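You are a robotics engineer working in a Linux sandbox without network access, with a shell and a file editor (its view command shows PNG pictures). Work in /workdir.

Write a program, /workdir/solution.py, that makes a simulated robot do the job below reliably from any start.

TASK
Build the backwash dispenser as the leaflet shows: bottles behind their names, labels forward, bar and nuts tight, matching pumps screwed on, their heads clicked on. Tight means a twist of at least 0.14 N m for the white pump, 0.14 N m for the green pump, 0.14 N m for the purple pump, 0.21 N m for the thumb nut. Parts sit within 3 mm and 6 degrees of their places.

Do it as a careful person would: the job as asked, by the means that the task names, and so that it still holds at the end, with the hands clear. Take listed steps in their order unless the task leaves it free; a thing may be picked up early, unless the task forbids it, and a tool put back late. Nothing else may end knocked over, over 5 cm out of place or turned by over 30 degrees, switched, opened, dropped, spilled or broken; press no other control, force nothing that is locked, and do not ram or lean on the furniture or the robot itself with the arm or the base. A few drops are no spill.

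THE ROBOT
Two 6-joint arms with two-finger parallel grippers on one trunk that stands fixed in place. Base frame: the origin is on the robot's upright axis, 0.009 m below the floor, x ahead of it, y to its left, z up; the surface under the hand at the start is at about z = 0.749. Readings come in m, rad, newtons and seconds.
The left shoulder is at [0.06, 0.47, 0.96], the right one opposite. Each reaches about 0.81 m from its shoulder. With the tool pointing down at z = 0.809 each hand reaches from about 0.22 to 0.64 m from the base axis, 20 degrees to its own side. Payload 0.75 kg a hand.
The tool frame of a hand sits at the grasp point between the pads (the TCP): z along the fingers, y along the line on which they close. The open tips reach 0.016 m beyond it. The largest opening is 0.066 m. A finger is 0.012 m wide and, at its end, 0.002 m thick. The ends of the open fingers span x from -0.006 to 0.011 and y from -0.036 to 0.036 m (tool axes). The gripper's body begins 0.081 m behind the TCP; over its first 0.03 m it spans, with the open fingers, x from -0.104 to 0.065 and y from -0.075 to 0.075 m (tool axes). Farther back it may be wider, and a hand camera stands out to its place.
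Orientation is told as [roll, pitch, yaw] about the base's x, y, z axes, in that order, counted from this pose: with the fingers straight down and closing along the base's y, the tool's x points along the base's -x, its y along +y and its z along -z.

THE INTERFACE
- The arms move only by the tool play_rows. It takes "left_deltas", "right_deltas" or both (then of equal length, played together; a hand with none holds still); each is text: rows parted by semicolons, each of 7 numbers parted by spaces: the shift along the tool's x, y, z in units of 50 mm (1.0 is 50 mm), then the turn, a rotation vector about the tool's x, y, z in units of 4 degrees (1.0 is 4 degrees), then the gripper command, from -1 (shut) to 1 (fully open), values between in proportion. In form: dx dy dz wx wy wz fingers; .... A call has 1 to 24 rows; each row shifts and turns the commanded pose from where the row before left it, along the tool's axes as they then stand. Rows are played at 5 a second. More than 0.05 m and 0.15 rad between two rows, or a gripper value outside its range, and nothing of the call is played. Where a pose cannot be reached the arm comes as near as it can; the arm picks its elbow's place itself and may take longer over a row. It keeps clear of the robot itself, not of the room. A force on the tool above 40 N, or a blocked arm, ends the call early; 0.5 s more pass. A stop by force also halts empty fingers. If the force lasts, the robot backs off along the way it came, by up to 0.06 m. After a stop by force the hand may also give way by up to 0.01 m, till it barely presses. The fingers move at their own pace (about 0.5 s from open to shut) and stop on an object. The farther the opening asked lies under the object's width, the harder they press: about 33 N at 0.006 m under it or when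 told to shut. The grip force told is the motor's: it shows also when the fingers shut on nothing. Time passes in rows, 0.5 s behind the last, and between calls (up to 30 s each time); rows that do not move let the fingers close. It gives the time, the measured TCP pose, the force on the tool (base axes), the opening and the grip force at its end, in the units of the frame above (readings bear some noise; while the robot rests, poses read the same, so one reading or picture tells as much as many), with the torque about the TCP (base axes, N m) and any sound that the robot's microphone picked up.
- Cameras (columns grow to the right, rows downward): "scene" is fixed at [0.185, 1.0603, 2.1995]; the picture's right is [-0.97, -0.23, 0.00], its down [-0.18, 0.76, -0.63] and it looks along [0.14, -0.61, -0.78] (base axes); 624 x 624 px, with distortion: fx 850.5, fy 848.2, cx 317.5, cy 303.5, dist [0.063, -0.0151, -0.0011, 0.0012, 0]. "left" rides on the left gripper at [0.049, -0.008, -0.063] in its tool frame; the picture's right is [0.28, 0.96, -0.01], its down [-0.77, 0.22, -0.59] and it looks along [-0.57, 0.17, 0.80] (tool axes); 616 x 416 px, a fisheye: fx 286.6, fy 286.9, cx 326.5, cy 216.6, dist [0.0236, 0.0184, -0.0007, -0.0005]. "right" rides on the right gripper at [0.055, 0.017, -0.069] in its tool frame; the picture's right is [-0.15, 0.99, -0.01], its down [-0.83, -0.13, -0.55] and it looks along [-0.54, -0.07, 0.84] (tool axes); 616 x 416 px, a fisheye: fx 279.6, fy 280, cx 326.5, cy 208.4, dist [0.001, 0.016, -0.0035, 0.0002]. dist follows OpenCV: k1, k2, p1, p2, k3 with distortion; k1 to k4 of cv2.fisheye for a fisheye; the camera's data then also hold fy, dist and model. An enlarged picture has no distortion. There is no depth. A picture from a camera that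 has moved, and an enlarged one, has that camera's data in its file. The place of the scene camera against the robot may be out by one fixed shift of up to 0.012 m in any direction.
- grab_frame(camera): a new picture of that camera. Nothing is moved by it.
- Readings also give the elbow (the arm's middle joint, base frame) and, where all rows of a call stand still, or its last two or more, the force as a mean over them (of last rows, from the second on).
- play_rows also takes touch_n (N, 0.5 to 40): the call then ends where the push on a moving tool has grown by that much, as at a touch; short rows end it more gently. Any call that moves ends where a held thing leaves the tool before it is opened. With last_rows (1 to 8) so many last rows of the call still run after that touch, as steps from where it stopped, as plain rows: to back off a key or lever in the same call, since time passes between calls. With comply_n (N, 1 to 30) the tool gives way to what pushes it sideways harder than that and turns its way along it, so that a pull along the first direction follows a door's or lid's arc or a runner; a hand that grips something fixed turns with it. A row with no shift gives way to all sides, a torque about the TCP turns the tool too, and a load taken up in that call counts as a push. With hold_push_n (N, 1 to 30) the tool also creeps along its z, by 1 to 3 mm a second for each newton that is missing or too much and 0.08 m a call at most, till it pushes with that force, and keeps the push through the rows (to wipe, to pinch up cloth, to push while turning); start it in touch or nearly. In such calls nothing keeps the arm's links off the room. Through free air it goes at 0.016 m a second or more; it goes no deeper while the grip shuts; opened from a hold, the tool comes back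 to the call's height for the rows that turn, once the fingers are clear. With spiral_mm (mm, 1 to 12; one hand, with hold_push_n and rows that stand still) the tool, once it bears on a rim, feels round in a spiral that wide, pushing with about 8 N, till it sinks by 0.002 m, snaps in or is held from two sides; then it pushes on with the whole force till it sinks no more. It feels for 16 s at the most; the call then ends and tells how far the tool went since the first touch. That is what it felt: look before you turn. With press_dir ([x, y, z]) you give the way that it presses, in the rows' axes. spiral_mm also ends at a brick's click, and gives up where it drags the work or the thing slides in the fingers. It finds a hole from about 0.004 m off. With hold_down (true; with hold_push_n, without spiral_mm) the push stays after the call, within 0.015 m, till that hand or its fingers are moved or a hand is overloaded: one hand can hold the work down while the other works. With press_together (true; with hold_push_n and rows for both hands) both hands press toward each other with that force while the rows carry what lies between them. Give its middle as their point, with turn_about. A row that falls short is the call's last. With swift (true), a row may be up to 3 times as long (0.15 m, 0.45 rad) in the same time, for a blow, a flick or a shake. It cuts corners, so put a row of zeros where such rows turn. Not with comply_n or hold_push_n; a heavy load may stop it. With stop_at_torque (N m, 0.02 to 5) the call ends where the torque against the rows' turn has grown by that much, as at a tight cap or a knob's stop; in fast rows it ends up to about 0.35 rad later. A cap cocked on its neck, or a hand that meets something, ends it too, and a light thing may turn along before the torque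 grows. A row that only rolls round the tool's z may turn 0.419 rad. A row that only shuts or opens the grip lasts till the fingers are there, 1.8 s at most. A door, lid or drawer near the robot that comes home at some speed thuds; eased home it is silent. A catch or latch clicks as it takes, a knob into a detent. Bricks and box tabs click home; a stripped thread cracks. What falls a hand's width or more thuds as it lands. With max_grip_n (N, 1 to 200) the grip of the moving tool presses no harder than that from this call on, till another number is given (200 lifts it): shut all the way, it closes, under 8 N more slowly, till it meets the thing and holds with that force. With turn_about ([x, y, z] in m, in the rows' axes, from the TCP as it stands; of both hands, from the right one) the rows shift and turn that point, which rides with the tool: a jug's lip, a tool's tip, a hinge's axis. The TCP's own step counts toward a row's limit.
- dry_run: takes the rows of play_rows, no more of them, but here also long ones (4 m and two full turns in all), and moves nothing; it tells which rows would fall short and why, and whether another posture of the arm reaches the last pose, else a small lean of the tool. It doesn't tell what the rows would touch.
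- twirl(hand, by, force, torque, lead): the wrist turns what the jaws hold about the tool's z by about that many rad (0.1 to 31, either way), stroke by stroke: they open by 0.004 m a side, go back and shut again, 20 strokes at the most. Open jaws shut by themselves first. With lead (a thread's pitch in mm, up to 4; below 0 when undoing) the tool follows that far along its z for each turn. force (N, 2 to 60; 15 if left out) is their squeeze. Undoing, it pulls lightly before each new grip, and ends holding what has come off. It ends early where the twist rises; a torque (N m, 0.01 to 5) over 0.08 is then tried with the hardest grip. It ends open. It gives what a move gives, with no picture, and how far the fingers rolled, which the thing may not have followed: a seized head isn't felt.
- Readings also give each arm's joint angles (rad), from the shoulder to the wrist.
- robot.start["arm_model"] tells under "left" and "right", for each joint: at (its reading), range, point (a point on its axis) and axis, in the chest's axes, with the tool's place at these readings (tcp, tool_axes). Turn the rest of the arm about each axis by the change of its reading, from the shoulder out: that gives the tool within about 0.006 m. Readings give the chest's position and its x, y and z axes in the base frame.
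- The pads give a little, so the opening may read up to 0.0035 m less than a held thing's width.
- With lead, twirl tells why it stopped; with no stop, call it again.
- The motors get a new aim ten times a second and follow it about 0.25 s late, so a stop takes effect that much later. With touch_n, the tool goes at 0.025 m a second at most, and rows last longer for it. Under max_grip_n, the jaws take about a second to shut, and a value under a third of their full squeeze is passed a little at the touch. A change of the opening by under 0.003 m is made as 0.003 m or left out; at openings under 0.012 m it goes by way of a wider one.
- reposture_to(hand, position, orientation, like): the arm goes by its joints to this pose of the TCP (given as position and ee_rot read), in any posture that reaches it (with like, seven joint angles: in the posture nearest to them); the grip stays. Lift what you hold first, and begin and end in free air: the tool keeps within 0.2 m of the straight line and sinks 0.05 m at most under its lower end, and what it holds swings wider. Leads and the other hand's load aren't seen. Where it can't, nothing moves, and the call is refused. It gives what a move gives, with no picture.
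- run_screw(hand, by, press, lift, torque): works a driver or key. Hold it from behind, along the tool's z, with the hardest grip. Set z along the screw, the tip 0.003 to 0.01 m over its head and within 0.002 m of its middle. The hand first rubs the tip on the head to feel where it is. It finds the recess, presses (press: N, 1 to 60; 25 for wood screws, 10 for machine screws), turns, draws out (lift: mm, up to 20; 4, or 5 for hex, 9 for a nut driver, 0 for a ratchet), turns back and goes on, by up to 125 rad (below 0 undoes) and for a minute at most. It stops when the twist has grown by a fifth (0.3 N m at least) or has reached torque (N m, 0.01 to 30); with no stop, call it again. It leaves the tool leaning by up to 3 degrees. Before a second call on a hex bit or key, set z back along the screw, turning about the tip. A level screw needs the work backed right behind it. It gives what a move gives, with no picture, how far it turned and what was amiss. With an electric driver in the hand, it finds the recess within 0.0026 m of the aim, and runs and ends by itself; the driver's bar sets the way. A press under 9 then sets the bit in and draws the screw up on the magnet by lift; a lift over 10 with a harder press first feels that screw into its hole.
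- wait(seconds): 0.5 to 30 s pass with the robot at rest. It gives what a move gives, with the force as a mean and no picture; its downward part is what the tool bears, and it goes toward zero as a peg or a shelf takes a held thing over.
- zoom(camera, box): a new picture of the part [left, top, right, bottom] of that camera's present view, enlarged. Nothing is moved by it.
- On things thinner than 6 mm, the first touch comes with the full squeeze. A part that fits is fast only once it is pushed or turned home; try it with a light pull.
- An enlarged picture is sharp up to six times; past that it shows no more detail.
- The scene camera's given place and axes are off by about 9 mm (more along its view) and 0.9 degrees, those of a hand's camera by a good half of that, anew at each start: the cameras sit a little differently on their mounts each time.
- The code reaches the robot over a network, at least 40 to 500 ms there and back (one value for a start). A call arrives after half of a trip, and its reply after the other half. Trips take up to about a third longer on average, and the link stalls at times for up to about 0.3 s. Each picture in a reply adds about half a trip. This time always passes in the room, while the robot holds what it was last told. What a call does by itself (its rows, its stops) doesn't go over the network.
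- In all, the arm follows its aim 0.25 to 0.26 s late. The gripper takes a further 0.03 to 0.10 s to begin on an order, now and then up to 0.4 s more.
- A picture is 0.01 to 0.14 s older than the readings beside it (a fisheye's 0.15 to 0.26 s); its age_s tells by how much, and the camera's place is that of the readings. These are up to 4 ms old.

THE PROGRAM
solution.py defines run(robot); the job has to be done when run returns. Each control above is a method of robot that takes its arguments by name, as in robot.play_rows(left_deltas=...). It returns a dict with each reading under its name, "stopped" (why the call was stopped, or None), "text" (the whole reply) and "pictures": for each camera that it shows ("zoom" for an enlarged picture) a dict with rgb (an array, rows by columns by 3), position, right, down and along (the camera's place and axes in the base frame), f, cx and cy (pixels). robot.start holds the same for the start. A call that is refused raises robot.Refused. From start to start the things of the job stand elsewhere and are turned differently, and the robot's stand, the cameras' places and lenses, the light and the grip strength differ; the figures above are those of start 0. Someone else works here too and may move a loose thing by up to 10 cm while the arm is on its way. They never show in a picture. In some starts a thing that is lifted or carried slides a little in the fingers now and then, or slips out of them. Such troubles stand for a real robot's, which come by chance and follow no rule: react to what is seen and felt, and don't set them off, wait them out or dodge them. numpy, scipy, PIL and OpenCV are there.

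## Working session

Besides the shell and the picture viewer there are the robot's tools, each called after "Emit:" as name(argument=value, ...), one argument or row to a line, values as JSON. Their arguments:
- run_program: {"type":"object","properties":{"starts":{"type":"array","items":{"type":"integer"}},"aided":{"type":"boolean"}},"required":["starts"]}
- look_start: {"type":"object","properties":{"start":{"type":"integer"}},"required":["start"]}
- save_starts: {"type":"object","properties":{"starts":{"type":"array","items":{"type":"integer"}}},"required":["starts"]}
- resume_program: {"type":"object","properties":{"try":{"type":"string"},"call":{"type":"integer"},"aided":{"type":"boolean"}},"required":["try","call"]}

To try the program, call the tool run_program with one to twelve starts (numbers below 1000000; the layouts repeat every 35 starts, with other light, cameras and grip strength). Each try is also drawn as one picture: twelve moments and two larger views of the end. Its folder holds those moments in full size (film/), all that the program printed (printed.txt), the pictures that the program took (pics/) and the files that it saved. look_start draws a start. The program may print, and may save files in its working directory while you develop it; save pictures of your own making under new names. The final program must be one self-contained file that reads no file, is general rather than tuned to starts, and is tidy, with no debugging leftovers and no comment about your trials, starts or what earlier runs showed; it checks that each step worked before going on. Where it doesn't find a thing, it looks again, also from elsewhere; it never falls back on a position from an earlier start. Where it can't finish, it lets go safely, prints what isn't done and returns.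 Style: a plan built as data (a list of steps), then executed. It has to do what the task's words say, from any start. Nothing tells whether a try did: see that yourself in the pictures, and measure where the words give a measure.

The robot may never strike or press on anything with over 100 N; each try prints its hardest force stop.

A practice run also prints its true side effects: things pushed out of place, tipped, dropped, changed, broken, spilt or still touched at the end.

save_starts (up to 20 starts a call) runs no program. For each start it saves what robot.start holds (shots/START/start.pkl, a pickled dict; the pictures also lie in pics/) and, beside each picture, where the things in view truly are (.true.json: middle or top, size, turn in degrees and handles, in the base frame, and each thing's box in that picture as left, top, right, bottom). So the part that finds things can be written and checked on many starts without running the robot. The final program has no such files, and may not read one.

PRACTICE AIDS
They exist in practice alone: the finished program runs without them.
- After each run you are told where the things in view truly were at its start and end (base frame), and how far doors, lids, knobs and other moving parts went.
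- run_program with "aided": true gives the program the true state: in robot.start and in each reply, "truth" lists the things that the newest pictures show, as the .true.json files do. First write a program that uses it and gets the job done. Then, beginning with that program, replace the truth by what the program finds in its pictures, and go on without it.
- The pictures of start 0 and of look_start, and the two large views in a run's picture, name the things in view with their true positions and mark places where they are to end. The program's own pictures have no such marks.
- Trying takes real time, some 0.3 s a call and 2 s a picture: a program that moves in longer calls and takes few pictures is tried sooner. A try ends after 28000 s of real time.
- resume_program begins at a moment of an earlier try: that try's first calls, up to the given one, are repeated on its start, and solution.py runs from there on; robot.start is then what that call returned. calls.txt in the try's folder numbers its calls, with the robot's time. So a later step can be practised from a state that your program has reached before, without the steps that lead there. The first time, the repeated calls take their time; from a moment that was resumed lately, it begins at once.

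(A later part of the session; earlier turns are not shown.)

```bash
cd /workdir && ls && wc -l src/* && cat build.sh && cat dev/slip.py
```

```text
__pycache__
build.sh
cache
dev
ed.py
exp
lg
mont.py
pics
runs
shots
slides.py
solution.py
src
start0
sumlog.py
tools_truth.py
v
   179 src/a_base.py
   398 src/b_arm.py
   141 src/c_calib.py
   239 src/d_model.py
   164 src/e_fit.py
   398 src/f_bench.py
   347 src/g_plan.py
   196 src/h_rig.py
   329 src/i_moves.py
   177 src/j_job.py
  2568 total
#!/bin/bash
# usage: build.sh [dev files...]
cd /workdir; cat src/[a-z]_*.py "$@" > solution.py; python3 -m py_compile solution.py && wc -l solution.py

RNG=np.random.default_rng(start_no()); DROPPED=set(); G['p']=dict(bottle=.25,bar=.6,nut=.8,pump=.7,head=.9); G['quick']=1
@patch(None,'pick')
def _(old,rig,thing,leg):
    G['fuse']=None
    if id(thing) not in DROPPED and not thing.has_fallen and RNG.random()<G['p'].get(thing.kind,0):
        G['fuse']=lift_of(thing)+RNG.uniform(0,1)*(norm(thing.place-leg.goal[:3,3])+.25)
    DROPPED.add(id(thing)); return old(rig,thing,leg)
@patch(Arm,'play')
def _(old,self,steps,**k):
    if self.held and G.get('fuse') is not None:
        for i,s in enumerate(steps[:16]):
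            G['fuse']-=norm(s[:3,3])
            if G['fuse']<0:
                rows=[self.row(s) for s in steps[:i]]; self.fingers=min(1,2*(self.width+.02)/.066-1); rows+=[self.row(s) for s in (steps[i:i+3]+[np.eye(4)]*5)[:5]]; self.fingers=-1
                self.read(self.robot.play_rows(**{self.hand+'_deltas':';'.join(rows)})); G['fuse']=None; log('DROP',self.held,self.pose[:3,3]*1e3); self.lead*=0
                self.read(self.robot.play_rows(**{self.hand+'_deltas':';'.join([self.row(np.eye(4))]*5)}))
                return old(self,[np.eye(4)]*3) and False
    return old(self,steps,**k)
@patch(None,'carry_out')
def _(old,rig,step):
    try: return old(rig,step)
    except (Failed,StopIteration,IndexError) as e:
        B=rig.bench; gone=[p for p in B.parts if p in B.missing or p.has_fallen]; log('GIVEUP',step.text,e,*gone)
        rig.arms[0].robot.grab_frame(camera='scene')
        for p in gone: log('GIVEUP truth',tr(p))
        for a in rig.arms: withdraw(rig,a)
        if not gone or any(p.kind in('bottle','bar','base') for p in gone): raise Failed(str(e))
        print('GIVEUP',*gone)
        for p in gone:
            p.pose=frame([2,2,0]); p.mounted=True; p.skip=True
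            if p.kind=='pump': B.one('head',p.colour).skip=True
        B.missing=[]
for _n in ('carry_in','screw_down','press_home','aim_spout'):
    @patch(None,_n)
    def _(old,rig,thing,*a,_n=_n):
        if not getattr(thing,'skip',0) and (_n=='carry_in' or not G['quick']): return old(rig,thing,*a)
```

```bash
cd /workdir && cat src/f_bench.py
```

```text
# ---------------------------------------------------------------- what stands on the table

GREENNESS = {"white": 0.0, "green": 0.16, "purple": -0.22}
PAINTED_RING = {"bottle": (17, 86), "pump": (9, 11), "head": (7, 13)}  # radius and height of a ring inside it, mm
TABLE_WIDTH = 1.295
BORNE_OUT = 0.42  # the least share of a thing's edges that has to show


def greenness(points, views, things):
    """How much greener than grey the points look, or None where no view shows them."""
    values = [sample(view.log, view.project(points))[view.sees(points, things)] @ [-0.5, 1, -0.5] for view in views]
    values = np.concatenate(values)
    return np.median(values) if len(values) else None


def colour_of(thing, views, others):
    if thing.kind not in PAINTED_RING:
        return None
    ring = Shape().circle(0, *PAINTED_RING[thing.kind], 12).points
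    value = greenness(thing.outer(ring), views, others) or 0.0
    return min(GREENNESS, key=lambda colour: abs(GREENNESS[colour] - value))


TINTS = np.float32([[1 / 3, 1 / 3, 1 / 3], [-0.5, 1, -0.5], [1, 0, -1]]).T  # brighter, greener, redder than the table
PAINTS = {"white": (0.35, 0.01, 0.075), "green": (-0.05, 0.19, 0.08), "purple": (-0.35, -0.26, -0.18), "bar": (-0.9, 0, -0.03)}


def likeness(tint, paint):
    return np.exp(-0.5 * np.sum(((tint - paint) / ([0.18, 0.02, 0.025] + 0.22 * np.abs(paint))) ** 2, -1))


def painted(view, part, table):
    """How much each pixel looks like the part, going by the given points on the table. A nut only glitters."""
    if part.kind == "nut":
        grey, width = view.log.mean(-1), 0.008 * view.f / np.median(norm(table - view.eye))
        glitter = cv2.GaussianBlur(np.abs(grey - cv2.GaussianBlur(grey, (0, 0), width / 4)), (0, 0), width / 3)
        return np.clip((glitter - np.median(sample(glitter, view.project(table)))) / 0.025, 0, 1)
    tint = (view.log - np.median(sample(view.log, view.project(table)), 0)) @ TINTS
    paint = likeness(tint, PAINTS[part.colour or part.kind])
    return paint / (paint + likeness(tint, np.zeros(3)) + 0.01)


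class Stain:
    """For each cell of the room over the table, how surely the views show a part's paint there on no known thing."""

    CELL = 0.004
    CELLS = (170, 360, 44)

    def __init__(self, bench, views, part):
        points = part.shape.edges(np.array([10.0, 0, 0])) * part.size
        points = points[norm(points - part.core) < (0.02 if part.kind == "pump" else 1)]  # its tube is bare
        self.points, self.core = points - 0.002 * unit(points - part.core), part.core
        self.radius = min(np.median(norm(self.points - part.core)), 0.04)
        self.corner, self.cells = np.array([0.15, -0.72, bench.height - self.CELL]), np.zeros(self.CELLS, np.float32)
        floor = self.corner + self.CELL * np.insert(np.stack(np.indices(self.CELLS[:2]), -1), 2, 1, -1)
        over_table = bench.in_from_edge(floor) > 0
        propped = np.minimum(bench.base.distance(floor), bench.fixtures["stand"].distance(floor)) < 0.05
        self.within = over_table[..., None] & (propped[..., None] | (np.arange(self.CELLS[2]) < 16))
        table = floor[over_table][::7]
        for view in views:
            votes = self.votes(view, part, table[view.sees(table, bench.things)], bench.things)
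            votes /= sum(norm(other.eye - view.eye) < 0.001 for other in views) ** 0.3
            for level in range(1, self.CELLS[2]):
                corner = self.corner + UP * level * self.CELL
                self.cells[..., level] += view.from_above(votes, corner, self.CELL, self.CELLS[:2])
        self.cells = np.clip(self.cells / 3, -1, 1)

    @staticmethod
    def votes(view, part, table, things):
        if len(table) < 20:
            return np.zeros(view.free.shape, np.float32)
        covered, explained = np.zeros((2, *view.free.shape), np.uint8)
        for thing in things:
            alike = part.colour in (None, thing.colour) or part.colour == "white" and thing.kind in ("leaflet", "pump", "nut")
            for hull, mask in itertools.product(thing.shape.hulls, [covered] + [explained] * alike):
                view.fill(mask, thing.outer(hull), 1)
        paint = painted(view, part, table)
        return np.float32(view.free * (paint * (1 - explained) - (1 - paint) * (1.5 - 1.3 * covered)))

    def under(self, poses):
        """How much paint lies where the part would be, for each of the poses."""
        cells = np.moveaxis(carried(poses, self.points) - self.corner, -1, 0) / self.CELL
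        return ndimage.map_coordinates(self.cells, cells, order=1, cval=-1).mean(-1)

    def blots(self):
        """The middles of blots of about the part's size, the strongest first."""
        cells = np.maximum(self.cells, 0) ** 2 * self.within
        blurred = ndimage.gaussian_filter(cells, 0.6 * self.radius / self.CELL, mode="constant")
        peaks = np.argwhere((blurred == ndimage.maximum_filter(blurred, 15)) & (blurred > 0.02))
        return list(self.corner + self.CELL * peaks[np.argsort(-blurred[tuple(peaks.T)])])

    def poses(self, middle, count):
        """Poses, each unlike the others, that lay the part into the blot at middle."""
        chance = np.random.default_rng(0)
        poses, merits = np.array([frame(middle)] * 300), np.full(300, -np.inf)
        for scatter in np.geomspace(3, 0.02, 70):
            trials = poses.copy()
            trials[:, :3, :3] = poses[:, :3, :3] @ Rotation.from_rotvec(chance.normal(0, scatter, (300, 3))).as_matrix()
            trials[:, :3, 3] += chance.normal(0, 0.02 * min(scatter, 0.3), (300, 3))
            found = self.under(trials @ frame(-self.core))
            poses[found > merits], merits = trials[found > merits], np.maximum(found, merits)
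        poses = poses[np.argsort(-merits)] @ frame(-self.core)
        return list(poses[np.sort(np.unique(np.round(5 * poses[:, :3, 2]), axis=0, return_index=True)[1])[:count]])


LABEL = np.stack(np.meshgrid(np.arange(-16, 17), -26, np.arange(46, 76)), -1)[0] / 1000


def bottle_side(bottle, side):
    """Points where a label would be on that side of the bottle, counted from the front, and the side's normal."""
    turn = rot_z(side * np.pi / 2)
    return bottle.outer(LABEL.reshape(-1, 3) @ turn.T), -bottle.pose[:3, :3] @ turn[:, 1]


def lettering(bottle, views, others):
    """How much print shows on each side of a bottle. NaN for a side not seen."""
    amounts = np.full(4, np.nan)
    for side in range(4):
        points, normal = bottle_side(bottle, side)
        readings = []
        for view in views:
            way = view.eye - points.mean(0)
            detail = view.f * (way @ normal) / (way @ way)
            seen = view.sees(points, others) if detail > 250 and unit(way) @ normal > 0.15 else [False]
            if np.mean(seen) > 0.7:
                patch = sample(view.log, view.project(points)).mean(-1).reshape(LABEL.shape[:2])
                fine = np.abs(patch - cv2.GaussianBlur(patch, (0, 0), 2.5)).ravel()
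                readings.append((detail, np.percentile(fine[seen], 65)))
        if readings:
            amounts[side] = np.median([amount for _, amount in sorted(readings)[-3:]])
    return amounts


def face_label_forward(bottle, views, others):
    """Turn the bottle's frame so that its front is the labelled side. False if the views leave that open."""
    amounts = lettering(bottle, views, others)
    side = np.argmax(np.nan_to_num(amounts, nan=0.016))
    known = amounts[side] > 0.016 or np.isnan(amounts).sum() == 1
    if known:
        bottle.pose = bottle.pose @ frame(axes=rot_z(side * np.pi / 2))
    return known


def face_spout_forward(head, views, others):
    """Turn the head's frame to where the spout shows, between two edges, if that is clearly not at its front."""
    spout = Shape()
    for side in (-1, 1):
        spout.line([0, -14, 16.7], [0, -28, 16.7], 10, 2.9 * side)

    def clearness(pose):
        trial, total = Thing("spout", pose, head.size, spout), 0.0
        for view in views:
            points = trial.outer(spout.edges(trial.inner(view.eye)))
            seen, pixels = view.sees(points, others).reshape(2, -1).all(0), view.project(points)
            reach = 2 + int(0.0005 * view.f / norm(view.eye - head.place))
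            clear = nearest_edges(view, pixels, unit(pixels - np.roll(pixels, 10, 0)), reach)[1].reshape(2, -1)
            paint = sample(view.log, view.project(np.vstack([head.outer([0, 0, 0.018]), points.reshape(2, -1, 3).mean(0)])))
            total += np.sum(seen * clear.min(0) / (1 + norm(paint[1:] - paint[0]) ** 2))
        return total

    views = [view for view in views if view.sees(head.outer(head.shape.points)).any()]
    best = max((head.pose @ frame(axes=rot_z(yaw)) for yaw in np.arange(0, 2 * np.pi, 0.06)), key=clearness)
    if clearness(best) > 1.2 * clearness(head.pose) + 1:
        head.pose = best


def name_plates(base, side):
    """Points on the three name plates, were they on that side (-1: front, 1: back) of the base."""
    return np.array([base.outer(np.array([[slot * PITCH + x, side * 36.1, z] for x in range(-28, 29, 4)
                                          for z in (18, 22, 26)]) / 1000) for slot in (-1, 0, 1)])


def colours_of_names(base, side, views, things):
    """The colours of the name plates on that side of the base, along its x. None if none show there."""
    values = [greenness(plate, views, things) for plate in name_plates(base, side)]
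    if None in values or np.diff(np.sort(values)).min() < 0.06:
        return None
    return [sorted(GREENNESS, key=GREENNESS.get)[rank] for rank in np.argsort(np.argsort(values))]


class Bench:
    """The table and all that is known to stand on it."""

    def __init__(self):
        self.height, self.size = 0.74, 1.0
        self.edges = np.zeros((0, 3))  # a place (x, y, 1) times a row is its distance in from an edge of the table
        robot = Shape().box([-600, -130, 812], [600, 360, 842]).rod(-470, 70, 842, 1000).rod(470, 70, 842, 1000)
        self.fixtures = {"robot": Thing("robot", frame([0.06, 0, 0], rot_z(np.pi / 2)), shape=robot)}
        self.parts = [Thing(kind) for kind in ("base", "bar", "stud", "stud", "nut", "nut")]
        self.parts += [Thing(kind, colour=colour) for kind in PAINTED_RING for colour in GREENNESS]
        self.base = self.one("base")
        for part in self.parts[1:]:
            host = {"pump": "bottle", "head": "pump"}.get(part.kind)
            part.host = self.one(host, part.colour) if host else self.base
        for stud, nut, along in zip(self.all("stud"), self.all("nut"), (-POST, POST)):
            stud.along, stud.mounted, nut.host = along, True, stud
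        self.missing = [part for part in self.parts if not part.mounted]

    @property
    def things(self):
        unplaced = self.missing + (self.riders(self.base) if self.base in self.missing else [])
        return [*self.fixtures.values(), *(part for part in self.parts if part not in unplaced)]

    @property
    def is_known(self):
        return all(part.pose is not None for part in self.parts)

    def all(self, kind):
        return [part for part in self.parts if part.kind == kind]

    def one(self, kind, colour=None):
        return next(part for part in self.all(kind) if part.colour == colour)

    def but(self, *things):
        return [thing for thing in self.things if thing not in things]

    def riders(self, thing):
        """All that is mounted on the thing, or on what is mounted on it."""
        direct = [part for part in self.parts if part.mounted and part.host is thing]
        return direct + [rider for part in direct for rider in self.riders(part)]

    def move(self, thing, pose):
        for rider in self.riders(thing):
            rider.pose = pose @ inverse(thing.pose) @ rider.pose
        thing.pose = pose

    def refit(self, thing, views, spread, guesses=(), least=BORNE_OUT):
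        """Fit the thing to the views, from its pose or from the guesses. False, and no change, if they don't show it."""
        shape, others = thing.shape, self.but(thing)
        if thing is self.base and all(bottle.mounted for bottle in self.all("bottle")) and not self.one("bar").mounted:
            shape, others = loaded_base_shape(), self.but(thing, *self.all("bottle"))
        trials = [Thing(thing.kind, pose, thing.size, shape) for pose in guesses or [thing.pose]]
        supports = [fit(trial, views, spread, others) for trial in trials]
        seen = max(supports) > least
        if seen:
            self.move(thing, trials[np.argmax(supports)].pose)
        return seen

    def in_from_edge(self, points):
        return np.min(points[..., :2] @ self.edges[:, :2].T + self.edges[:, 2], -1, initial=1.0)

    def places(self, spacing):
        """A grid of places on the table."""
        grid = np.stack(np.meshgrid(np.arange(0.27, 0.63, spacing), np.arange(-0.55, 0.56, spacing), self.height), -1)
        return grid[self.in_from_edge(grid) > 0.01]

    def has_room_for(self, thing):
        core = thing.outer([[0, 0, 0.01]])
        return self.in_from_edge(core)[0] > -0.02 and all(other.distance(core)[0] > 0.006 for other in self.things)

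    def search(self, overhead, kind, stance):
        """What may be things of a kind that rest in that stance, clear of the known things, and how well each shows."""
        spread = leeway(0.003, 0.003, 0.04) if tilt_of(stance) < 0.1 else leeway(0.003, 0.001, 0.08, 0.02)
        if self.base.pose is None:
            spread = leeway(0.008, 0.008, 0.04, size=0.05)
        poses = overhead.candidates(kind, shifted(stance, UP * self.height), self.size)
        trials = filter(self.has_room_for, (Thing(kind, pose, self.size) for pose in poses))
        for thing in itertools.islice(trials, 3 if kind in ("base", "bar") else 20):
            if fit(thing, overhead.views, spread, self.things) > 0.5 * BORNE_OUT:
                if kind == "head":
                    face_spout_forward(thing, overhead.views, self.things)
                support = fit(thing, overhead.views, 0.3 * spread, self.things)
                thing.colour = colour_of(thing, overhead.views, self.things)
                yield support * self.in_sight(thing, overhead.views), thing

    def search_at(self, part, views, place):
        """The part as it best fits at that place, however it lies, and how well it shows.

        The best fits so far are varied again and again.
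        """
        views = [view for view in views if view.sees(place + 0.02 * STAR).any()]
        stain, chance, found = Stain(self, views, part), np.random.default_rng(0), []
        poses = [part.pose] * int(norm(part.middle - place) < 0.02) + stain.poses(place, 16)
        while len(found) < 60 and (poses or found[0][0] > 0.3):
            if not poses:
                turn = rot([np.pi * (chance.random() < 0.3), 0, 0]) @ rot(chance.normal(0, [0.2, 0.2, 0.8]))
                hop = frame(part.core + chance.normal(0, 0.15 * stain.radius, 3), turn) @ frame(-part.core)
                poses.append(found[chance.integers(3)][1].pose @ hop)
            thing = Thing(part.kind, poses.pop(0), part.size)
            lever = min(0.03 / np.median(norm(stain.points - part.core)), 1)
            fit(thing, views, leeway(0.004, 0.004, 0.15 * lever, 0.15 * lever), self.things)
            support = fit(thing, views, leeway(0.0015, 0.0015, 0.05 * lever, 0.05 * lever), self.things)
            if part.kind == "head" and support > max([0.4] + [merit - 0.15 for merit, _ in found]):
                face_spout_forward(thing, views, self.things)
                support = fit(thing, views, leeway(0.001, 0.001, 0.03, 0.03), self.things)
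            sunk, paint = max(self.height - 0.004 - thing.bottom, 0), stain.under(thing.pose[None])[0]
            found.append((self.in_sight(thing, views) * support - 15 * sunk + min(paint - 0.15, 0), thing))
            found.sort(key=lambda entry: -entry[0])
            if found[0][0] > 0.78:
                break
        return found[0]

    def in_sight(self, thing, views):
        """Whether the views add up to at least one full view of the thing."""
        return sum(view.sees(thing.outer(thing.shape.points), self.things).mean() for view in views) > 1

    def stances(self, kind):
        """How the missing things of a kind may rest. Once all have been seen, one may have fallen since."""
        if any(part.kind == kind for part in self.missing):
            yield frame(UP * KINDS[kind].waits_at * self.size / 1000)
            yield from (resting(kind, self.size, *fall) for fall in KINDS[kind].falls if self.is_known)

    def find_missing(self, overhead, strictness):
        """The base comes first. Where several kinds of thing would fit in one place, the best seen wins."""
        for kinds in (["base"], KINDS):
            sightings = [sighting for kind in kinds for stance in self.stances(kind)
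                         for sighting in self.search(overhead, kind, stance)]
            for support, found in sorted(sightings, key=lambda sighting: -sighting[0]):
                wanted = [part for part in self.missing if (part.kind, part.colour) == (found.kind, found.colour)]
                if wanted and support > strictness * KINDS[found.kind].shows and self.has_room_for(found):
                    self.enter(wanted[0], found)
            if self.base in self.missing:
                return

    def confirm(self, views, strictness):
        """See which loose parts are still about where they were last seen. A laxer look is for missing ones only."""
        for part in self.parts if strictness == 1 else list(self.missing):
            if part.pose is not None and not part.mounted and not part.is_over_seat:
                least = strictness * KINDS[part.kind].shows if part in self.missing else BORNE_OUT
                spread = leeway(0.008, 0.001, 0.05) if part is self.base else leeway(0.002, 0.001, 0.02)
                self.missing = [other for other in self.missing if other is not part]
                if not self.refit(part, views, spread, least=least):
                    self.lose(part)

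    def lose(self, *parts):
        """Note that these parts have to be looked for. One that is fast on the base is wherever the base is."""
        for part in (self.base if part.engaged else part for part in parts):
            if part not in self.missing:
                part.mounted = False
                self.missing.append(part)

    def enter(self, part, found):
        """Note where a part was found. The first sight of some parts also tells of what they stand on."""
        first_sight = part.pose is None
        if first_sight:
            part.pose, part.size = found.pose, found.size
        if first_sight and part is self.base:
            self.height, self.size = part.place[2], part.size
            for stud in self.all("stud"):
                stud.pose, stud.size = stud.seat, part.size
        if first_sight and part.kind == "bar":
            self.fixtures["rest"] = Thing("rest", part.at(0, 0, -12), self.size, Shape().rod(0, 58, 0, 10))
        if "stand" not in self.fixtures and all(pump.pose is not None for pump in self.all("pump")):
            feet = np.array([pump.at(0, 0, -100)[:3, 3] for pump in self.all("pump")])
            shape = Shape().box([-95, -22, 0], [95, 22, 99]).box([-95, -30, 0], [95, 30, 8])
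            self.fixtures["stand"] = Thing("stand", frame(feet.mean(0), rot_z(bearing(feet[0] - feet[1]))), self.size, shape)
        if part is self.base and part.pose[:, 0] @ found.pose[:, 0] < 0:
            found.pose = found.pose @ frame(axes=rot_z(np.pi))
        if part.kind == "bar" and found.pose[2, 2] < 0:
            found.pose = found.at(0, 0, 6) @ frame(axes=rot([np.pi, 0, 0]))
        self.move(part, found.pose)
        self.missing.remove(part)
        part.label_found = False

    def find_leaflet(self, points):
        """The leaflet bears most of the feature points: it is the slab that they span."""
        points = points[(points[:, 2] > self.height + 0.02) & (norm(points[:, :2]) < 1.2)]
        near = np.ones(len(points), bool)
        for limit in (0.1, 0.03, 0.01, 0.005):
            middle = np.median(points[near], 0)
            axes = np.linalg.svd(unit(points[near] - middle), full_matrices=False)[2]
            near = np.abs((points - middle) @ axes[2]) < limit
        normal = axes[2] * -np.sign(axes[2, 0])
        across = unit(np.cross(UP, normal))
        pose = frame(middle, np.c_[across, np.cross(normal, across), normal])
        low, high = np.percentile(apply(inverse(pose), points[near]) * 1000, [0.5, 99.5], axis=0)
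        blank = max(25, 420 - (high - low)[0])
        self.fixtures["leaflet"] = Thing("leaflet", pose, shape=Shape().box(low - [blank, 200, 120], high + [blank, 25, 0]))

    def find_edges(self, overhead):
        """The table's near edge is the clearest long line that has all things behind it. Its sides are square to that."""
        edges = overhead.edges(self.height) * (overhead.places[..., 0] > 0.2)  # not the robot's own plate
        across, middle = np.float32(np.pad(-edges.real, ((0, 1), (1, 1)))), np.array([0.45, 0.0, 0.0])

        def clearness(angle, offset, span=0.5):
            places = middle + (offset - middle @ heading(angle)) * heading(angle) \
                + np.linspace(-span, span, 100)[:, None] * heading(angle + np.pi / 2)
            cells = (places[:, :2] - Overhead.CORNER)[:, ::-1] / Overhead.CELL
            return np.cos(2 * angle) * sample(across, cells + [1, 0]).mean()

        def offsets(angle):
            return min(part.place @ heading(angle) for part in self.parts) - np.arange(0.02, 0.45, 0.002)

        lines = [(angle, offset) for angle in np.arange(-0.25, 0.25, 0.004) for offset in offsets(angle)]
        inward, near = max(lines, key=lambda line: clearness(*line))
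        left = inward + np.pi / 2
        side = max(offsets(left), key=lambda offset: sum(clearness(left, offset + end, 0.2) for end in (0, TABLE_WIDTH)))
        self.edges = np.array([heading(inward) - UP * near, heading(left) - UP * side, UP * (side + TABLE_WIDTH) - heading(left)])

    def lean(self):
        """The turn about the table's middle that makes it level, going by the feet of the things on it."""
        feet = np.array([thing.at(0, 0, -KINDS[thing.kind].waits_at)[:3, 3] for thing in self.parts
                         if thing.kind in ("base", "bottle", "pump", "head", "nut")])
        middle = feet.mean(0)
        slope = np.linalg.lstsq((feet - middle)[:, :2], (feet - middle)[:, 2], rcond=None)[0]
        return frame(middle, rot([-slope[1], slope[0], 0])) @ frame(-middle), middle[2]
```

```bash
cd /workdir && cat src/h_rig.py src/j_job.py; cat exp/t11.py; cat exp/ck.py; cat exp/sv.py
```

```text
# ---------------------------------------------------------------- moving about and looking

# ahead, to the arm's own side, lean
SURVEY_STOPS = [(0.30, 0.45, -0.15), (0.52, 0.44, 0.1), (0.47, 0.18, 0.1), (0.31, 0.12, -0.15)]
# shift of the hand to its own side, its yaw, how far to the sides the scene camera looks
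SURVEY_VARIANTS = [(0.0, 0.0, 0.33), (-0.1, -0.6, 0.38), (0.06, 0.6, 0.43)]


class Rig:
    """The robot and what it knows of the table."""

    def __init__(self, robot):
        self.arms = [Arm(robot, hand) for hand in HANDS]
        self.scene = Camera(robot, "scene", bystanders=self.arms)
        self.bench = Bench()
        self.views = []  # of the last survey, for as long as nothing has been put elsewhere
        self.tried = []  # the tool's pose at each grip so far
        self.variants = itertools.cycle(SURVEY_VARIANTS)
        self.chance = np.random.default_rng(0)

    def nearest_arm(self, point):
        return min(self.arms, key=lambda arm: arm.distance(point))

    def route(self, arm, goal):
        """The postures on the lowest way to goal that leaves room round the hand and its load."""
        balls, things = hand_balls(arm.width), self.bench.but(arm.held)
        if arm.held:
            load = apply(arm.hold, arm.held.shape.edges(np.ones(3))[::3] * arm.held.size)
            balls = np.vstack([balls, np.insert(load, 3, 0.0, 1)])

        def shortfall(postures):
            poses = np.array([arm.pose_at(q) for a, b in zip([arm.q] + postures, postures)
                              for q in np.linspace(a, b, int(norm((b - a) * [25, 25, 20, 10, 10, 6])) + 2)])
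            room, places = clearance(poses, balls, things, self.bench.height), poses[:, :3, 3]
            near_ends = np.minimum(*(room[end] + 0.2 * norm(places - places[end]) for end in (0, -1)))
            return np.max(np.minimum(0.03, near_ends - 0.003) - room)

        routes = [[goal]]
        escapes = ([], [shifted(arm.pose, [0.07, 0, 0])])  # from under the robot's plate
        for escape, stretch, height in itertools.product(escapes, (0.58, 0.47), self.bench.height + np.arange(0.1, 0.36, 0.04)):
            routes.append(escape + [arm.drawn_in(shifted(pose, UP * max(height - pose[2, 3], 0)), stretch)
                                    for pose in (escape or [arm.pose]) + [goal]] + [goal])
        least, best = np.inf, None
        for poses in routes:
            postures = [arm.solve(pose) for pose in poses]
            if all(posture is not None for posture in postures) and (lack := shortfall(postures)) < least - 0.002:
                least, best = lack, postures
            if least <= 0:
                break
        if best is None:
            raise Setback("the place is out of reach")
        return best

    def go(self, arm, goal):
        for _ in range(3):
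            if all(arm.swing([posture]) for posture in self.route(arm, goal) if norm(posture - arm.q) > 0.02):
                return
        raise Setback("the arm was stopped on its way")

    def park(self, arm):
        if norm(gap(arm.pose, arm.rest)[:3]) > 0.03:
            self.go(arm, arm.rest)

    def travel(self, arm, goal):
        """Put the other arm away, then take this one to goal."""
        self.park(self.arms[arm is self.arms[0]])
        self.go(arm, goal)

    def approach(self, arm, goal):
        """Travel to a goal close over something. A long move can end a centimetre off, so it ends higher up."""
        self.travel(arm, arm.drawn_in(backed_off(goal, 0.02), 0.585))
        arm.glide(arm.drawn_in(goal, 0.59))

    def survey(self):
        """Look over the whole table, from other places each time, until all parts are found."""
        bench = self.bench
        for strictness, (shift, yaw, sweep) in zip((1.0, 0.95, 0.9, 0.8), self.variants):
            self.views = []
            for arm in self.arms:
                side = SIDE[arm.hand]
                for ahead, aside, lean in SURVEY_STOPS:
                    self.travel(arm, arm.drawn_in(tool_pose([ahead, side * (aside + shift), 1.03], side * yaw, lean)))
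                    if arm.fingers < 1:
                        arm.set_opening(FULL_OPENING)
                    self.views.append(arm.camera.wide())
            self.park(self.arms[-1])
            self.views += [self.scene.look([x, y, bench.height + 0.04] + STAR * [0.17, 0.2, 0.05])
                           for x in (0.34, 0.56) for y in (-sweep, 0, sweep)]
            if bench.base.pose is not None:
                bench.confirm(self.views, strictness)
            overhead, lost = Overhead(self.views), list(bench.missing) if bench.is_known else []
            bench.find_missing(overhead, strictness)
            for part in lost:
                if bench.base not in (part, *bench.missing):
                    self.track_down(part, strictness)
            if not bench.missing:
                return overhead
        raise Failed(f"the {bench.missing[0]} is nowhere to be seen")

    def track_down(self, part, strictness):
        """Look closely, from all round, at one place after another where a lost part may be."""
        bench, places = self.bench, [part.middle] * (part not in self.bench.missing)
        bench.lose(part)
        stain = Stain(bench, self.views, part)
        places += [blot for blot in stain.blots() if not places or norm(blot - places[0]) > 0.03]
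        for place in places[:5]:
            reach = np.clip(1.3 * norm(part.shape.points - part.core).max(), 0.06, 0.17)
            views = [self.face_view(place + 0.005 * STAR, heading(angle), reach) for angle in (np.pi, 1.2, -1.2)]
            views = self.views + [*filter(None, views), self.scene.look(place + reach * STAR)]
            support, found = bench.search_at(part, views, place)
            if support > strictness * KINDS[part.kind].shows:
                self.views = views
                return bench.enter(part, found)

    def level(self, views):
        """Tip the frame that the calibration gave until the table is level in it."""
        turn, self.bench.height = self.bench.lean()
        for arm in self.arms:
            origin = frame(arm.chain.points[0])
            arm.errors[12:] = gap(origin, turn @ arm.foot() @ origin)[:5]
        self.scene.errors = gap(self.scene.told, turn @ self.scene.pose)
        for thing in self.bench.things:
            thing.pose = turn @ thing.pose if thing.kind == "leaflet" else frame(apply(turn, thing.place), thing.pose[:3, :3])
        for view in views:
            view.place()

    def face_view(self, points, normal, margin=0.0):
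        """A view of points on an upright face, from the best place that a hand can get to. None if there is none."""
        count, middle, options = 6000, points.mean(0), []
        for arm in self.arms:
            poses = self.chance.choice(ATTITUDES.reshape(-1, 4, 4), count)
            in_picture = unit(self.chance.uniform([-0.25, -0.5, 1], [0.25, -0.25, 1], (count, 3)))
            sight = np.einsum("nij,nj->ni", poses[:, :3, :3], in_picture @ arm.mount[:3, :3].T)
            distance = self.chance.uniform(0.2, 0.35, count)
            poses[:, :3, 3] = middle - sight * distance[:, None] - poses[:, :3, :3] @ arm.mount[:3, 3]
            merit = np.minimum(-sight @ normal, 0.6) - 0.05 * arm.strain(poses) - distance
            usable = np.isfinite(merit) & (-sight @ normal > 0.16) & (poses[:, 0, 3] > 0.2)
            poses, merit = poses[usable], merit[usable]
            free = clearance(poses, hand_balls(arm.width), self.bench.things, self.bench.height) > 0.035
            options += zip(merit[free], itertools.repeat(arm), poses[free])
        for _, arm, pose in sorted(options, key=lambda option: -option[0])[:300]:
            if arm.camera.preview(pose).sees(points, self.bench.things).mean() > 0.9 and arm.solve(pose) is not None:
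                self.travel(arm, pose)
                return arm.camera.look(middle + np.vstack([1.3 * (points - middle), margin * STAR]))
        return None

    def lookout(self, arm, pose, thing):
        """A pose to one side of the given one from which much of the thing shows, past the hand's load."""
        back, others = unit(pose[:3, 0] * [1, 1, 0]), self.bench.but(arm.held)

        def merit(option):
            view = arm.camera.preview(option)
            shift = option[:3, 3] - pose[:3, 3]
            shown = view.sees(thing.outer(thing.shape.edges(view.eye)), others).mean()
            return 0.4 * np.log(shown + 0.02) + 5 * min(abs(np.cross(back, shift)[2]), 0.035) - 2 * norm(shift)

        return max((arm.drawn_in(shifted(pose, behind * back + aside * side * np.cross(UP, back)))
                    for behind in (0, 0.03, 0.07, 0.11) for aside in (0.04, 0.08, 0.12) for side in (-1, 1)), key=merit)

    def spot(self, arm, thing, spread):
        """Look at the thing from where the hand is, and fit it. False if it isn't there."""
        views = [arm.camera.look_at(thing, 0.02 if thing.kind == "head" else 0.004 + 2.5 * spread[0, 0])]
        if thing.kind == "head" and self.bench.refit(thing, views, spread):
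            face_spout_forward(thing, views, self.bench.but(thing))
            spread = spread * [0.3, 0.3, 0.3, 1, 1, 1, 1]
        return self.bench.refit(thing, views, spread)

    def spot_base(self, arm):
        """See where the base has got to, after it was pulled or twisted."""
        bench = self.bench
        views = [arm.camera.wide(), self.scene.look_at(bench.base, 0.05)]
        guesses = [bench.base.at(x, y, 0) for x in (-20, 0, 20) for y in (-15, 0, 15)]
        return bench.refit(bench.base, views, leeway(0.007, 0.001, 0.05), guesses) \
            and bench.refit(bench.base, views, leeway(0.002, 0.0003, 0.012))

    def see_hold(self, arm):
        """See how the held thing lies in the fingers. False if it can't be made out."""
        thing = arm.held
        thing.pose = arm.pose @ arm.hold
        view = arm.camera.look_at(thing, 0.008)
        view.carried = []
        axes, pads = arm.pose[:3, :3], apply(arm.pose, [PAD, 0, TIP / 2])
        spread = np.zeros((7, 7))
        spread[:3, :3], spread[3:6, 3:6] = axes * [0.0015, 0.0005, 0.0015], axes * [0.008, 0.03, 0.03]
        spread[:3, 3:6] = -skew(thing.place - pads) @ spread[3:6, 3:6]
        pivoted = [frame(pads, rot(angle * axes[:, 1])) @ frame(-pads) @ thing.pose for angle in np.arange(-4, 5) / 10]
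        seen = any(self.bench.refit(thing, [view], share * spread, guesses)
                   for share, guesses in ((1, ()), (3, ()), (6, ()), (2, pivoted)))
        arm.hold = inverse(arm.pose) @ thing.pose
        return seen

    def check_hold(self, arm):
        if not self.see_hold(arm):
            raise Setback(f"the {arm.held} doesn't lie in the fingers as it should")


# ---------------------------------------------------------------- the steps

def find_parts(rig):
    points, views = calibrate(rig.arms, rig.scene)
    rig.bench.find_leaflet(points)
    overhead = rig.survey()
    rig.level(views + rig.views)
    rig.bench.find_edges(overhead)
    rig.views = views + rig.views


def read_label(rig, bottle):
    """Find the bottle's labelled side, going round to look at sides that haven't shown yet."""
    if not rig.views:
        rig.survey()
    others = rig.bench.but(bottle)
    for side in range(5):
        bottle.label_found = face_label_forward(bottle, rig.views, others)
        if bottle.label_found:
            return
        if side < 4 and np.isnan(lettering(bottle, rig.views, others)[side]):
            rig.views += filter(None, [rig.face_view(*bottle_side(bottle, side))])
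    raise Setback(f"the label of the {bottle} doesn't show", bottle)


def read_labels(rig):
    for bottle in rig.bench.all("bottle"):
        if not bottle.label_found and not bottle.is_over_seat:
            read_label(rig, bottle)


def bring_base(rig):
    for _ in range(14):
        pulls, in_the_way, ghosts = plan_pulls(rig, rig.chance)
        for thing in sorted(in_the_way, key=lambda thing: rig.nearest_arm(thing.place).distance(thing.place)):
            leg = staging_leg(rig, thing, ghosts[-1].at(0, 0, 12 if thing.kind == "bottle" else 110), ghosts)
            if not leg.arm:
                raise Failed(f"there is no room for the {thing}")
            carry(rig, thing, leg)
        if not pulls:
            return
        tow(rig, pulls[0])
    raise Failed("the base won't come within reach")


def read_names(rig):
    """Find the side of the base that bears the names, and with them each bottle's pocket."""
    bench, base = rig.bench, rig.bench.base
    for side in sorted((-1, 1), key=lambda side: side * base.pose[0, 1]):
        view = rig.face_view(name_plates(base, side).reshape(-1, 3), side * base.pose[:3, 1])
        colours = view and colours_of_names(base, side, [view], bench.things)
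        if colours:
            break
    else:
        raise Setback("the names don't show", base)
    if side > 0:
        base.pose = base.pose @ frame(axes=rot_z(np.pi))
        for stud in bench.all("stud"):
            stud.along = -stud.along
    for slot, colour in zip((side, 0, -side), colours):
        bench.one("bottle", colour).along = slot * PITCH


def stand_bottle(rig, colour):
    carry_in(rig, rig.bench.one("bottle", colour))


def lay_bar(rig):
    carry_in(rig, rig.bench.one("bar"))


def fit_nut(rig, number):
    nut = rig.bench.all("nut")[number]
    carry_in(rig, nut)
    screw_down(rig, nut, 0.21)


def fit_pump(rig, colour):
    pump = rig.bench.one("pump", colour)
    carry_in(rig, pump)
    screw_down(rig, pump, 0.14)


def fit_head(rig, colour):
    head = rig.bench.one("head", colour)
    head.host.pose = frame(head.host.place, rig.bench.base.pose[:3, :3])
    carry_in(rig, head)
    press_home(rig, head)
    aim_spout(rig, head)


def find_at_seat(rig, thing):
    """Look whether a lost thing sits in or on its seat."""
    arm, descent = rig.nearest_arm(thing.place), descent_of(thing)
    top = thing.seat[:3, 3] + UP * (descent.mouth + GRIPS[thing.kind].height * thing.size / 1000)
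    arm.set_opening(FULL_OPENING)
    rig.travel(arm, arm.drawn_in(plumb_grip(arm, top + UP * 0.045, 0)))
    views, found = [arm.camera.look_at(Thing(thing.kind, thing.seat, thing.size), 0.03)], []
    for height in np.arange(0, descent.mouth + 0.005, 0.005):
        trial = Thing(thing.kind, frame(thing.seat[:3, 3] + UP * height, upright(thing.pose)[:3, :3]), thing.size)
        found.append((fit(trial, views, leeway(0.003, 0.002, 0.05, 0.05), rig.bench.things), trial))
    support, trial = max(found, key=lambda entry: entry[0])
    if support > 1.2 * BORNE_OUT:
        rig.bench.enter(thing, trial)
        thing.mounted = is_seated(rig, arm, thing, descent.loose + 0.003)


def recover(rig):
    """Empty the hands, find what is lost, and stand up what has fallen."""
    bench = rig.bench
    for arm in rig.arms:
        if arm.held:
            set_down(rig, arm, arm.held.taken_from)
        elif arm.fingers == -1:
            let_go(arm)
    if not bench.is_known:
        return
    for thing in [thing for thing in bench.missing if thing.is_over_seat]:
        find_at_seat(rig, thing)
    if bench.missing:
        rig.survey()
    for thing in bench.parts:
        if thing.has_fallen:
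            stand_up(rig, thing)
    read_labels(rig)


Step = namedtuple("Step", "text action arguments", defaults=[()])
PLAN = [
    Step("find the parts", find_parts),
    Step("find the bottles' labels", read_labels),
    Step("bring the base within reach", bring_base),
    Step("read the names on the base", read_names),
    *(Step(f"stand the {colour} bottle behind its name", stand_bottle, (colour,)) for colour in GREENNESS),
    Step("lay the locking bar on", lay_bar),
    *(Step(f"screw thumb nut {number + 1} tight", fit_nut, (number,)) for number in range(2)),
    *(Step(f"screw the {colour} pump tight", fit_pump, (colour,)) for colour in GREENNESS),
    *(Step(f"click the {colour} head on", fit_head, (colour,)) for colour in GREENNESS),
]


def carry_out(rig, step):
    """Do the step. After a setback, put things in order and try again."""
    for attempt in range(8):
        try:
            if attempt:
                recover(rig)
            return step.action(rig, *step.arguments)
        except Setback as setback:
            print(f"While trying to {step.text}: {setback}.")
            rig.bench.lose(*setback.lost)
    raise Failed("too many tries went wrong")


def withdraw(rig, arm):
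    """Put down what the hand holds, and take it out of the way."""
    if arm.held:
        with contextlib.suppress(Failed):
            set_down(rig, arm, arm.held.taken_from)
    with contextlib.suppress(Failed):
        if arm.fingers == -1:
            let_go(arm)
        rig.park(arm)


def run(robot):
    rig = Rig(robot)
    for number, step in enumerate(PLAN):
        try:
            carry_out(rig, step)
        except (Failed, robot.Refused) as trouble:
            print(f"Stopped: {trouble}. Not done: " + "; ".join(step.text for step in PLAN[number:]))
            break
    for arm in sorted(rig.arms, key=lambda arm: arm.fingers):
        withdraw(rig, arm)
sys_argv=[]
src=open('/workdir/exp/cases.py').read(); exec(src[:src.index('for d in sorted')])
f=min(glob.glob('/workdir/cache/ck/80_*.pkl'),key=lambda f:abs(float(f.split('_')[-1][:-4])-162)); rig=ckrig(f.split('/')[-1][:-4]); B=rig.bench; W=[.066,.066]
a,b=B.all('nut'); a.pose=frame([.371,-.2746,.7333]); B.missing=[b]
V=case_views(rig,'/workdir/runs/048_start80',138,14); O=Overhead(V); ims=[]
S=sorted([s for st in B.stances('nut') for s in B.search(O,'nut',st)],key=lambda s:-s[0])
for s,t in S[:6]: print('%.2f'%s,t.place*1e3,'%.0f'%np.degrees(tilt_of(t.pose)))
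T=Thing('nut',frame([.309,-.165,.747]))
for t in S[0][1],min([t for s,t in S],key=lambda t:norm(t.place-T.place)):
    if norm(t.place-T.place)>.03 and t is not S[0][1]: t=T
    vs=[v for v in V if v.sees(t.outer(t.shape.points),B.things).mean()>.3]; ims.append(np.hstack(([overlay(v,[t],t,220) for v in vs]+[np.zeros((220,220,3),np.uint8)]*7)[:7]))
cv2.imwrite('/tmp/m.jpg',np.vstack(ims))
t0=time.time(); bl=Stain(B,V,b).blots(); print([np.int_(x*1e3).tolist() for x in bl[:6]],len(bl))
for x in bl[:4]: s,t=B.search_at(b,V,x); print('%.2f'%s,t.middle*1e3,np.degrees(tilt_of(t.pose)),time.time()-t0)
exec(open('/workdir/exp/sv.py').read())
np.set_printoptions(precision=1,suppress=True,linewidth=200)
class FR: pass
def ckrig(name):
    r=FR(); r.start=pickle.load(open(([f for f in ['/workdir/shots/%s/start.pkl'%name.split('_')[0]] if glob.glob(f)]+['/workdir/shots/0/start.pkl'])[0],'rb')); rig=Rig(r); D=pickle.load(open('/workdir/cache/ck/%s.pkl'%name,'rb')); B=rig.bench
    for a,x in zip(rig.arms,D['arms']): a.errors,a.told_mount,a.lead,a.fingers=x
    rig.scene.errors=D['scene']; B.height,B.size,B.edges=D['B']; B.missing=[]
    for n,(P,s,d) in D['fix'].items(): sh=Shape(); sh.__dict__.update(d); B.fixtures[n]=Thing(n,P,s,sh)
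    for t,d in zip(B.parts,D['parts']): t.__dict__.update({**d,'shape':t.shape,'host':None if d['host'] is None else B.parts[d['host']]})
    return rig
def topview(rig,extra=(),k=500):
    B=rig.bench; X,Y=np.meshgrid(np.arange(.85,0,-1/k),np.arange(.65,-.65,-1/k),indexing='ij'); P=np.stack([X,Y,X*0+B.height+.008],-1); im=np.full(X.shape+(3,),255,np.uint8)
    im[B.in_from_edge(P)<0]=200
    for a in rig.arms: im[np.abs(a.distance(P)-.55)<.6/k]=(255,150,0)
    for t in B.things+list(extra): im[np.minimum(t.distance(P),t.distance(P+UP*.008))<.001]={'bottle':(0,150,0),'bar':(0,0,0),'nut':(0,0,255),'head':(255,0,255),'base':(150,80,80)}.get(t.kind,(90,150,190))
    return im
def loadcase(f):
    D=pickle.load(open(f,'rb')); rig=ckrig(D['ck']); c,k=D['lost'].split(); p=rig.bench.one(k,c); rig.bench.missing=[p]; p.mounted=False
    return rig,p,[mkview(v) for v in D['views']],D['truth']
CASES=sorted(glob.glob('/workdir/cache/case_*.pkl'))
MID={'bottle':[0,0,.059],'pump':[0,0,-.0254],'head':[0,-.0112,.0105],'nut':[0,0,.007]}
def allcases():
    for f in CASES: yield f[-12:-4],lambda f=f:loadcase(f)
    for n in range(35,41):
        for k in (0,1,5,6):
            def g(n=n,k=k):
                rig=ckrig('%d_9999.0'%n); B=rig.bench; D=pickle.load(open('/workdir/cache/drop%d.pkl'%n,'rb')); M=B.all('head')+B.all('nut')+B.all('pump')[:2]+B.all('bottle')[:2]
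                for m,P in zip(M,pickle.load(open('/workdir/cache/dropposes%d.pkl'%n,'rb'))):
                    if P is None: B.missing.append(m)
                    else: m.pose=P
                B.lose(M[k]); return rig,M[k],[mkview(v) for v in D['views']],[t for t in D['truth'] if t['name'].endswith(M[k].kind) and M[k].colour in t['name']][0]
            yield 'drop%d_%d'%(n,k),g
import glob
exec(''.join(open(f).read() for f in sorted(glob.glob('/workdir/src/[a-z]_*.py'))))
import pickle,sys,time; sys.path.insert(0,'/workdir')
from mont import mont
np.set_printoptions(precision=2,suppress=True,linewidth=200)
def mkview(d):
    v=View.__new__(View); v.carried=[]; v.blinds=[]; v.__dict__.update(d)
    if 'jpg' in d: v.rgb=cv2.imdecode(d['jpg'],1)
    return v
def load(n):
    D=pickle.load(open('/workdir/cache/survey%d.pkl'%n,'rb')); T={}
    for t in D['truth']: T[t['name']+('2' if t['name'] in T else '')]=t
    return [mkview(v) for v in D['views']],T,D['P']
LAY=sorted(int(f.split('survey')[-1][:-4]) for f in glob.glob('/workdir/cache/survey*.pkl'))
def bgr(rgb,g=.8): return np.ascontiguousarray((255*(rgb[...,::-1]/255.)**g).astype(np.uint8))
def tthings(T):
    s=T['dispenser base']['size'][0]/.310; out={}
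    for n,t in T.items():
        k='head' if 'head' in n else None if 'stand' in n or 'rest' in n or 'leaflet' in n else [k for k in KINDS if k in n][0]
        if not k: continue
        P=frame(t['centre'][:2]+[t['foot_top_z'][0]],rot_z(np.radians(t['yaw'])))
        if k=='head': P=P@frame([0,.0112*s,0])
        if k=='pump': P[2,3]=t['foot_top_z'][1]-.0342*s
        out[n]=Thing(k,P,s)
    return out
def overlay(v,things,crop=None,size=400):
    im=bgr(v.rgb); im[v.free==0]//=2; im[v.free==0,1]+=40
    pts=np.vstack([outline(t,v,[o for o in things if o is not t])[0] for t in things]); o=np.zeros(2); k=size/im.shape[0]
    if crop is not None:
        p=v.project(crop.outer(crop.shape.points)); h=(p.max(0)-p.min(0)).max()*.6; o=(p.max(0)+p.min(0))/2-h; k=size/2/h
    im=cv2.warpAffine(im,np.array([[k,0,-o[0]*k],[0,k,-o[1]*k]]),(size,size),flags=cv2.INTER_CUBIC)
    for x in (pts-o)*k: cv2.circle(im,tuple((x*16).astype(int)),18,(0,0,255),-1,cv2.LINE_AA,4)
    return im
```

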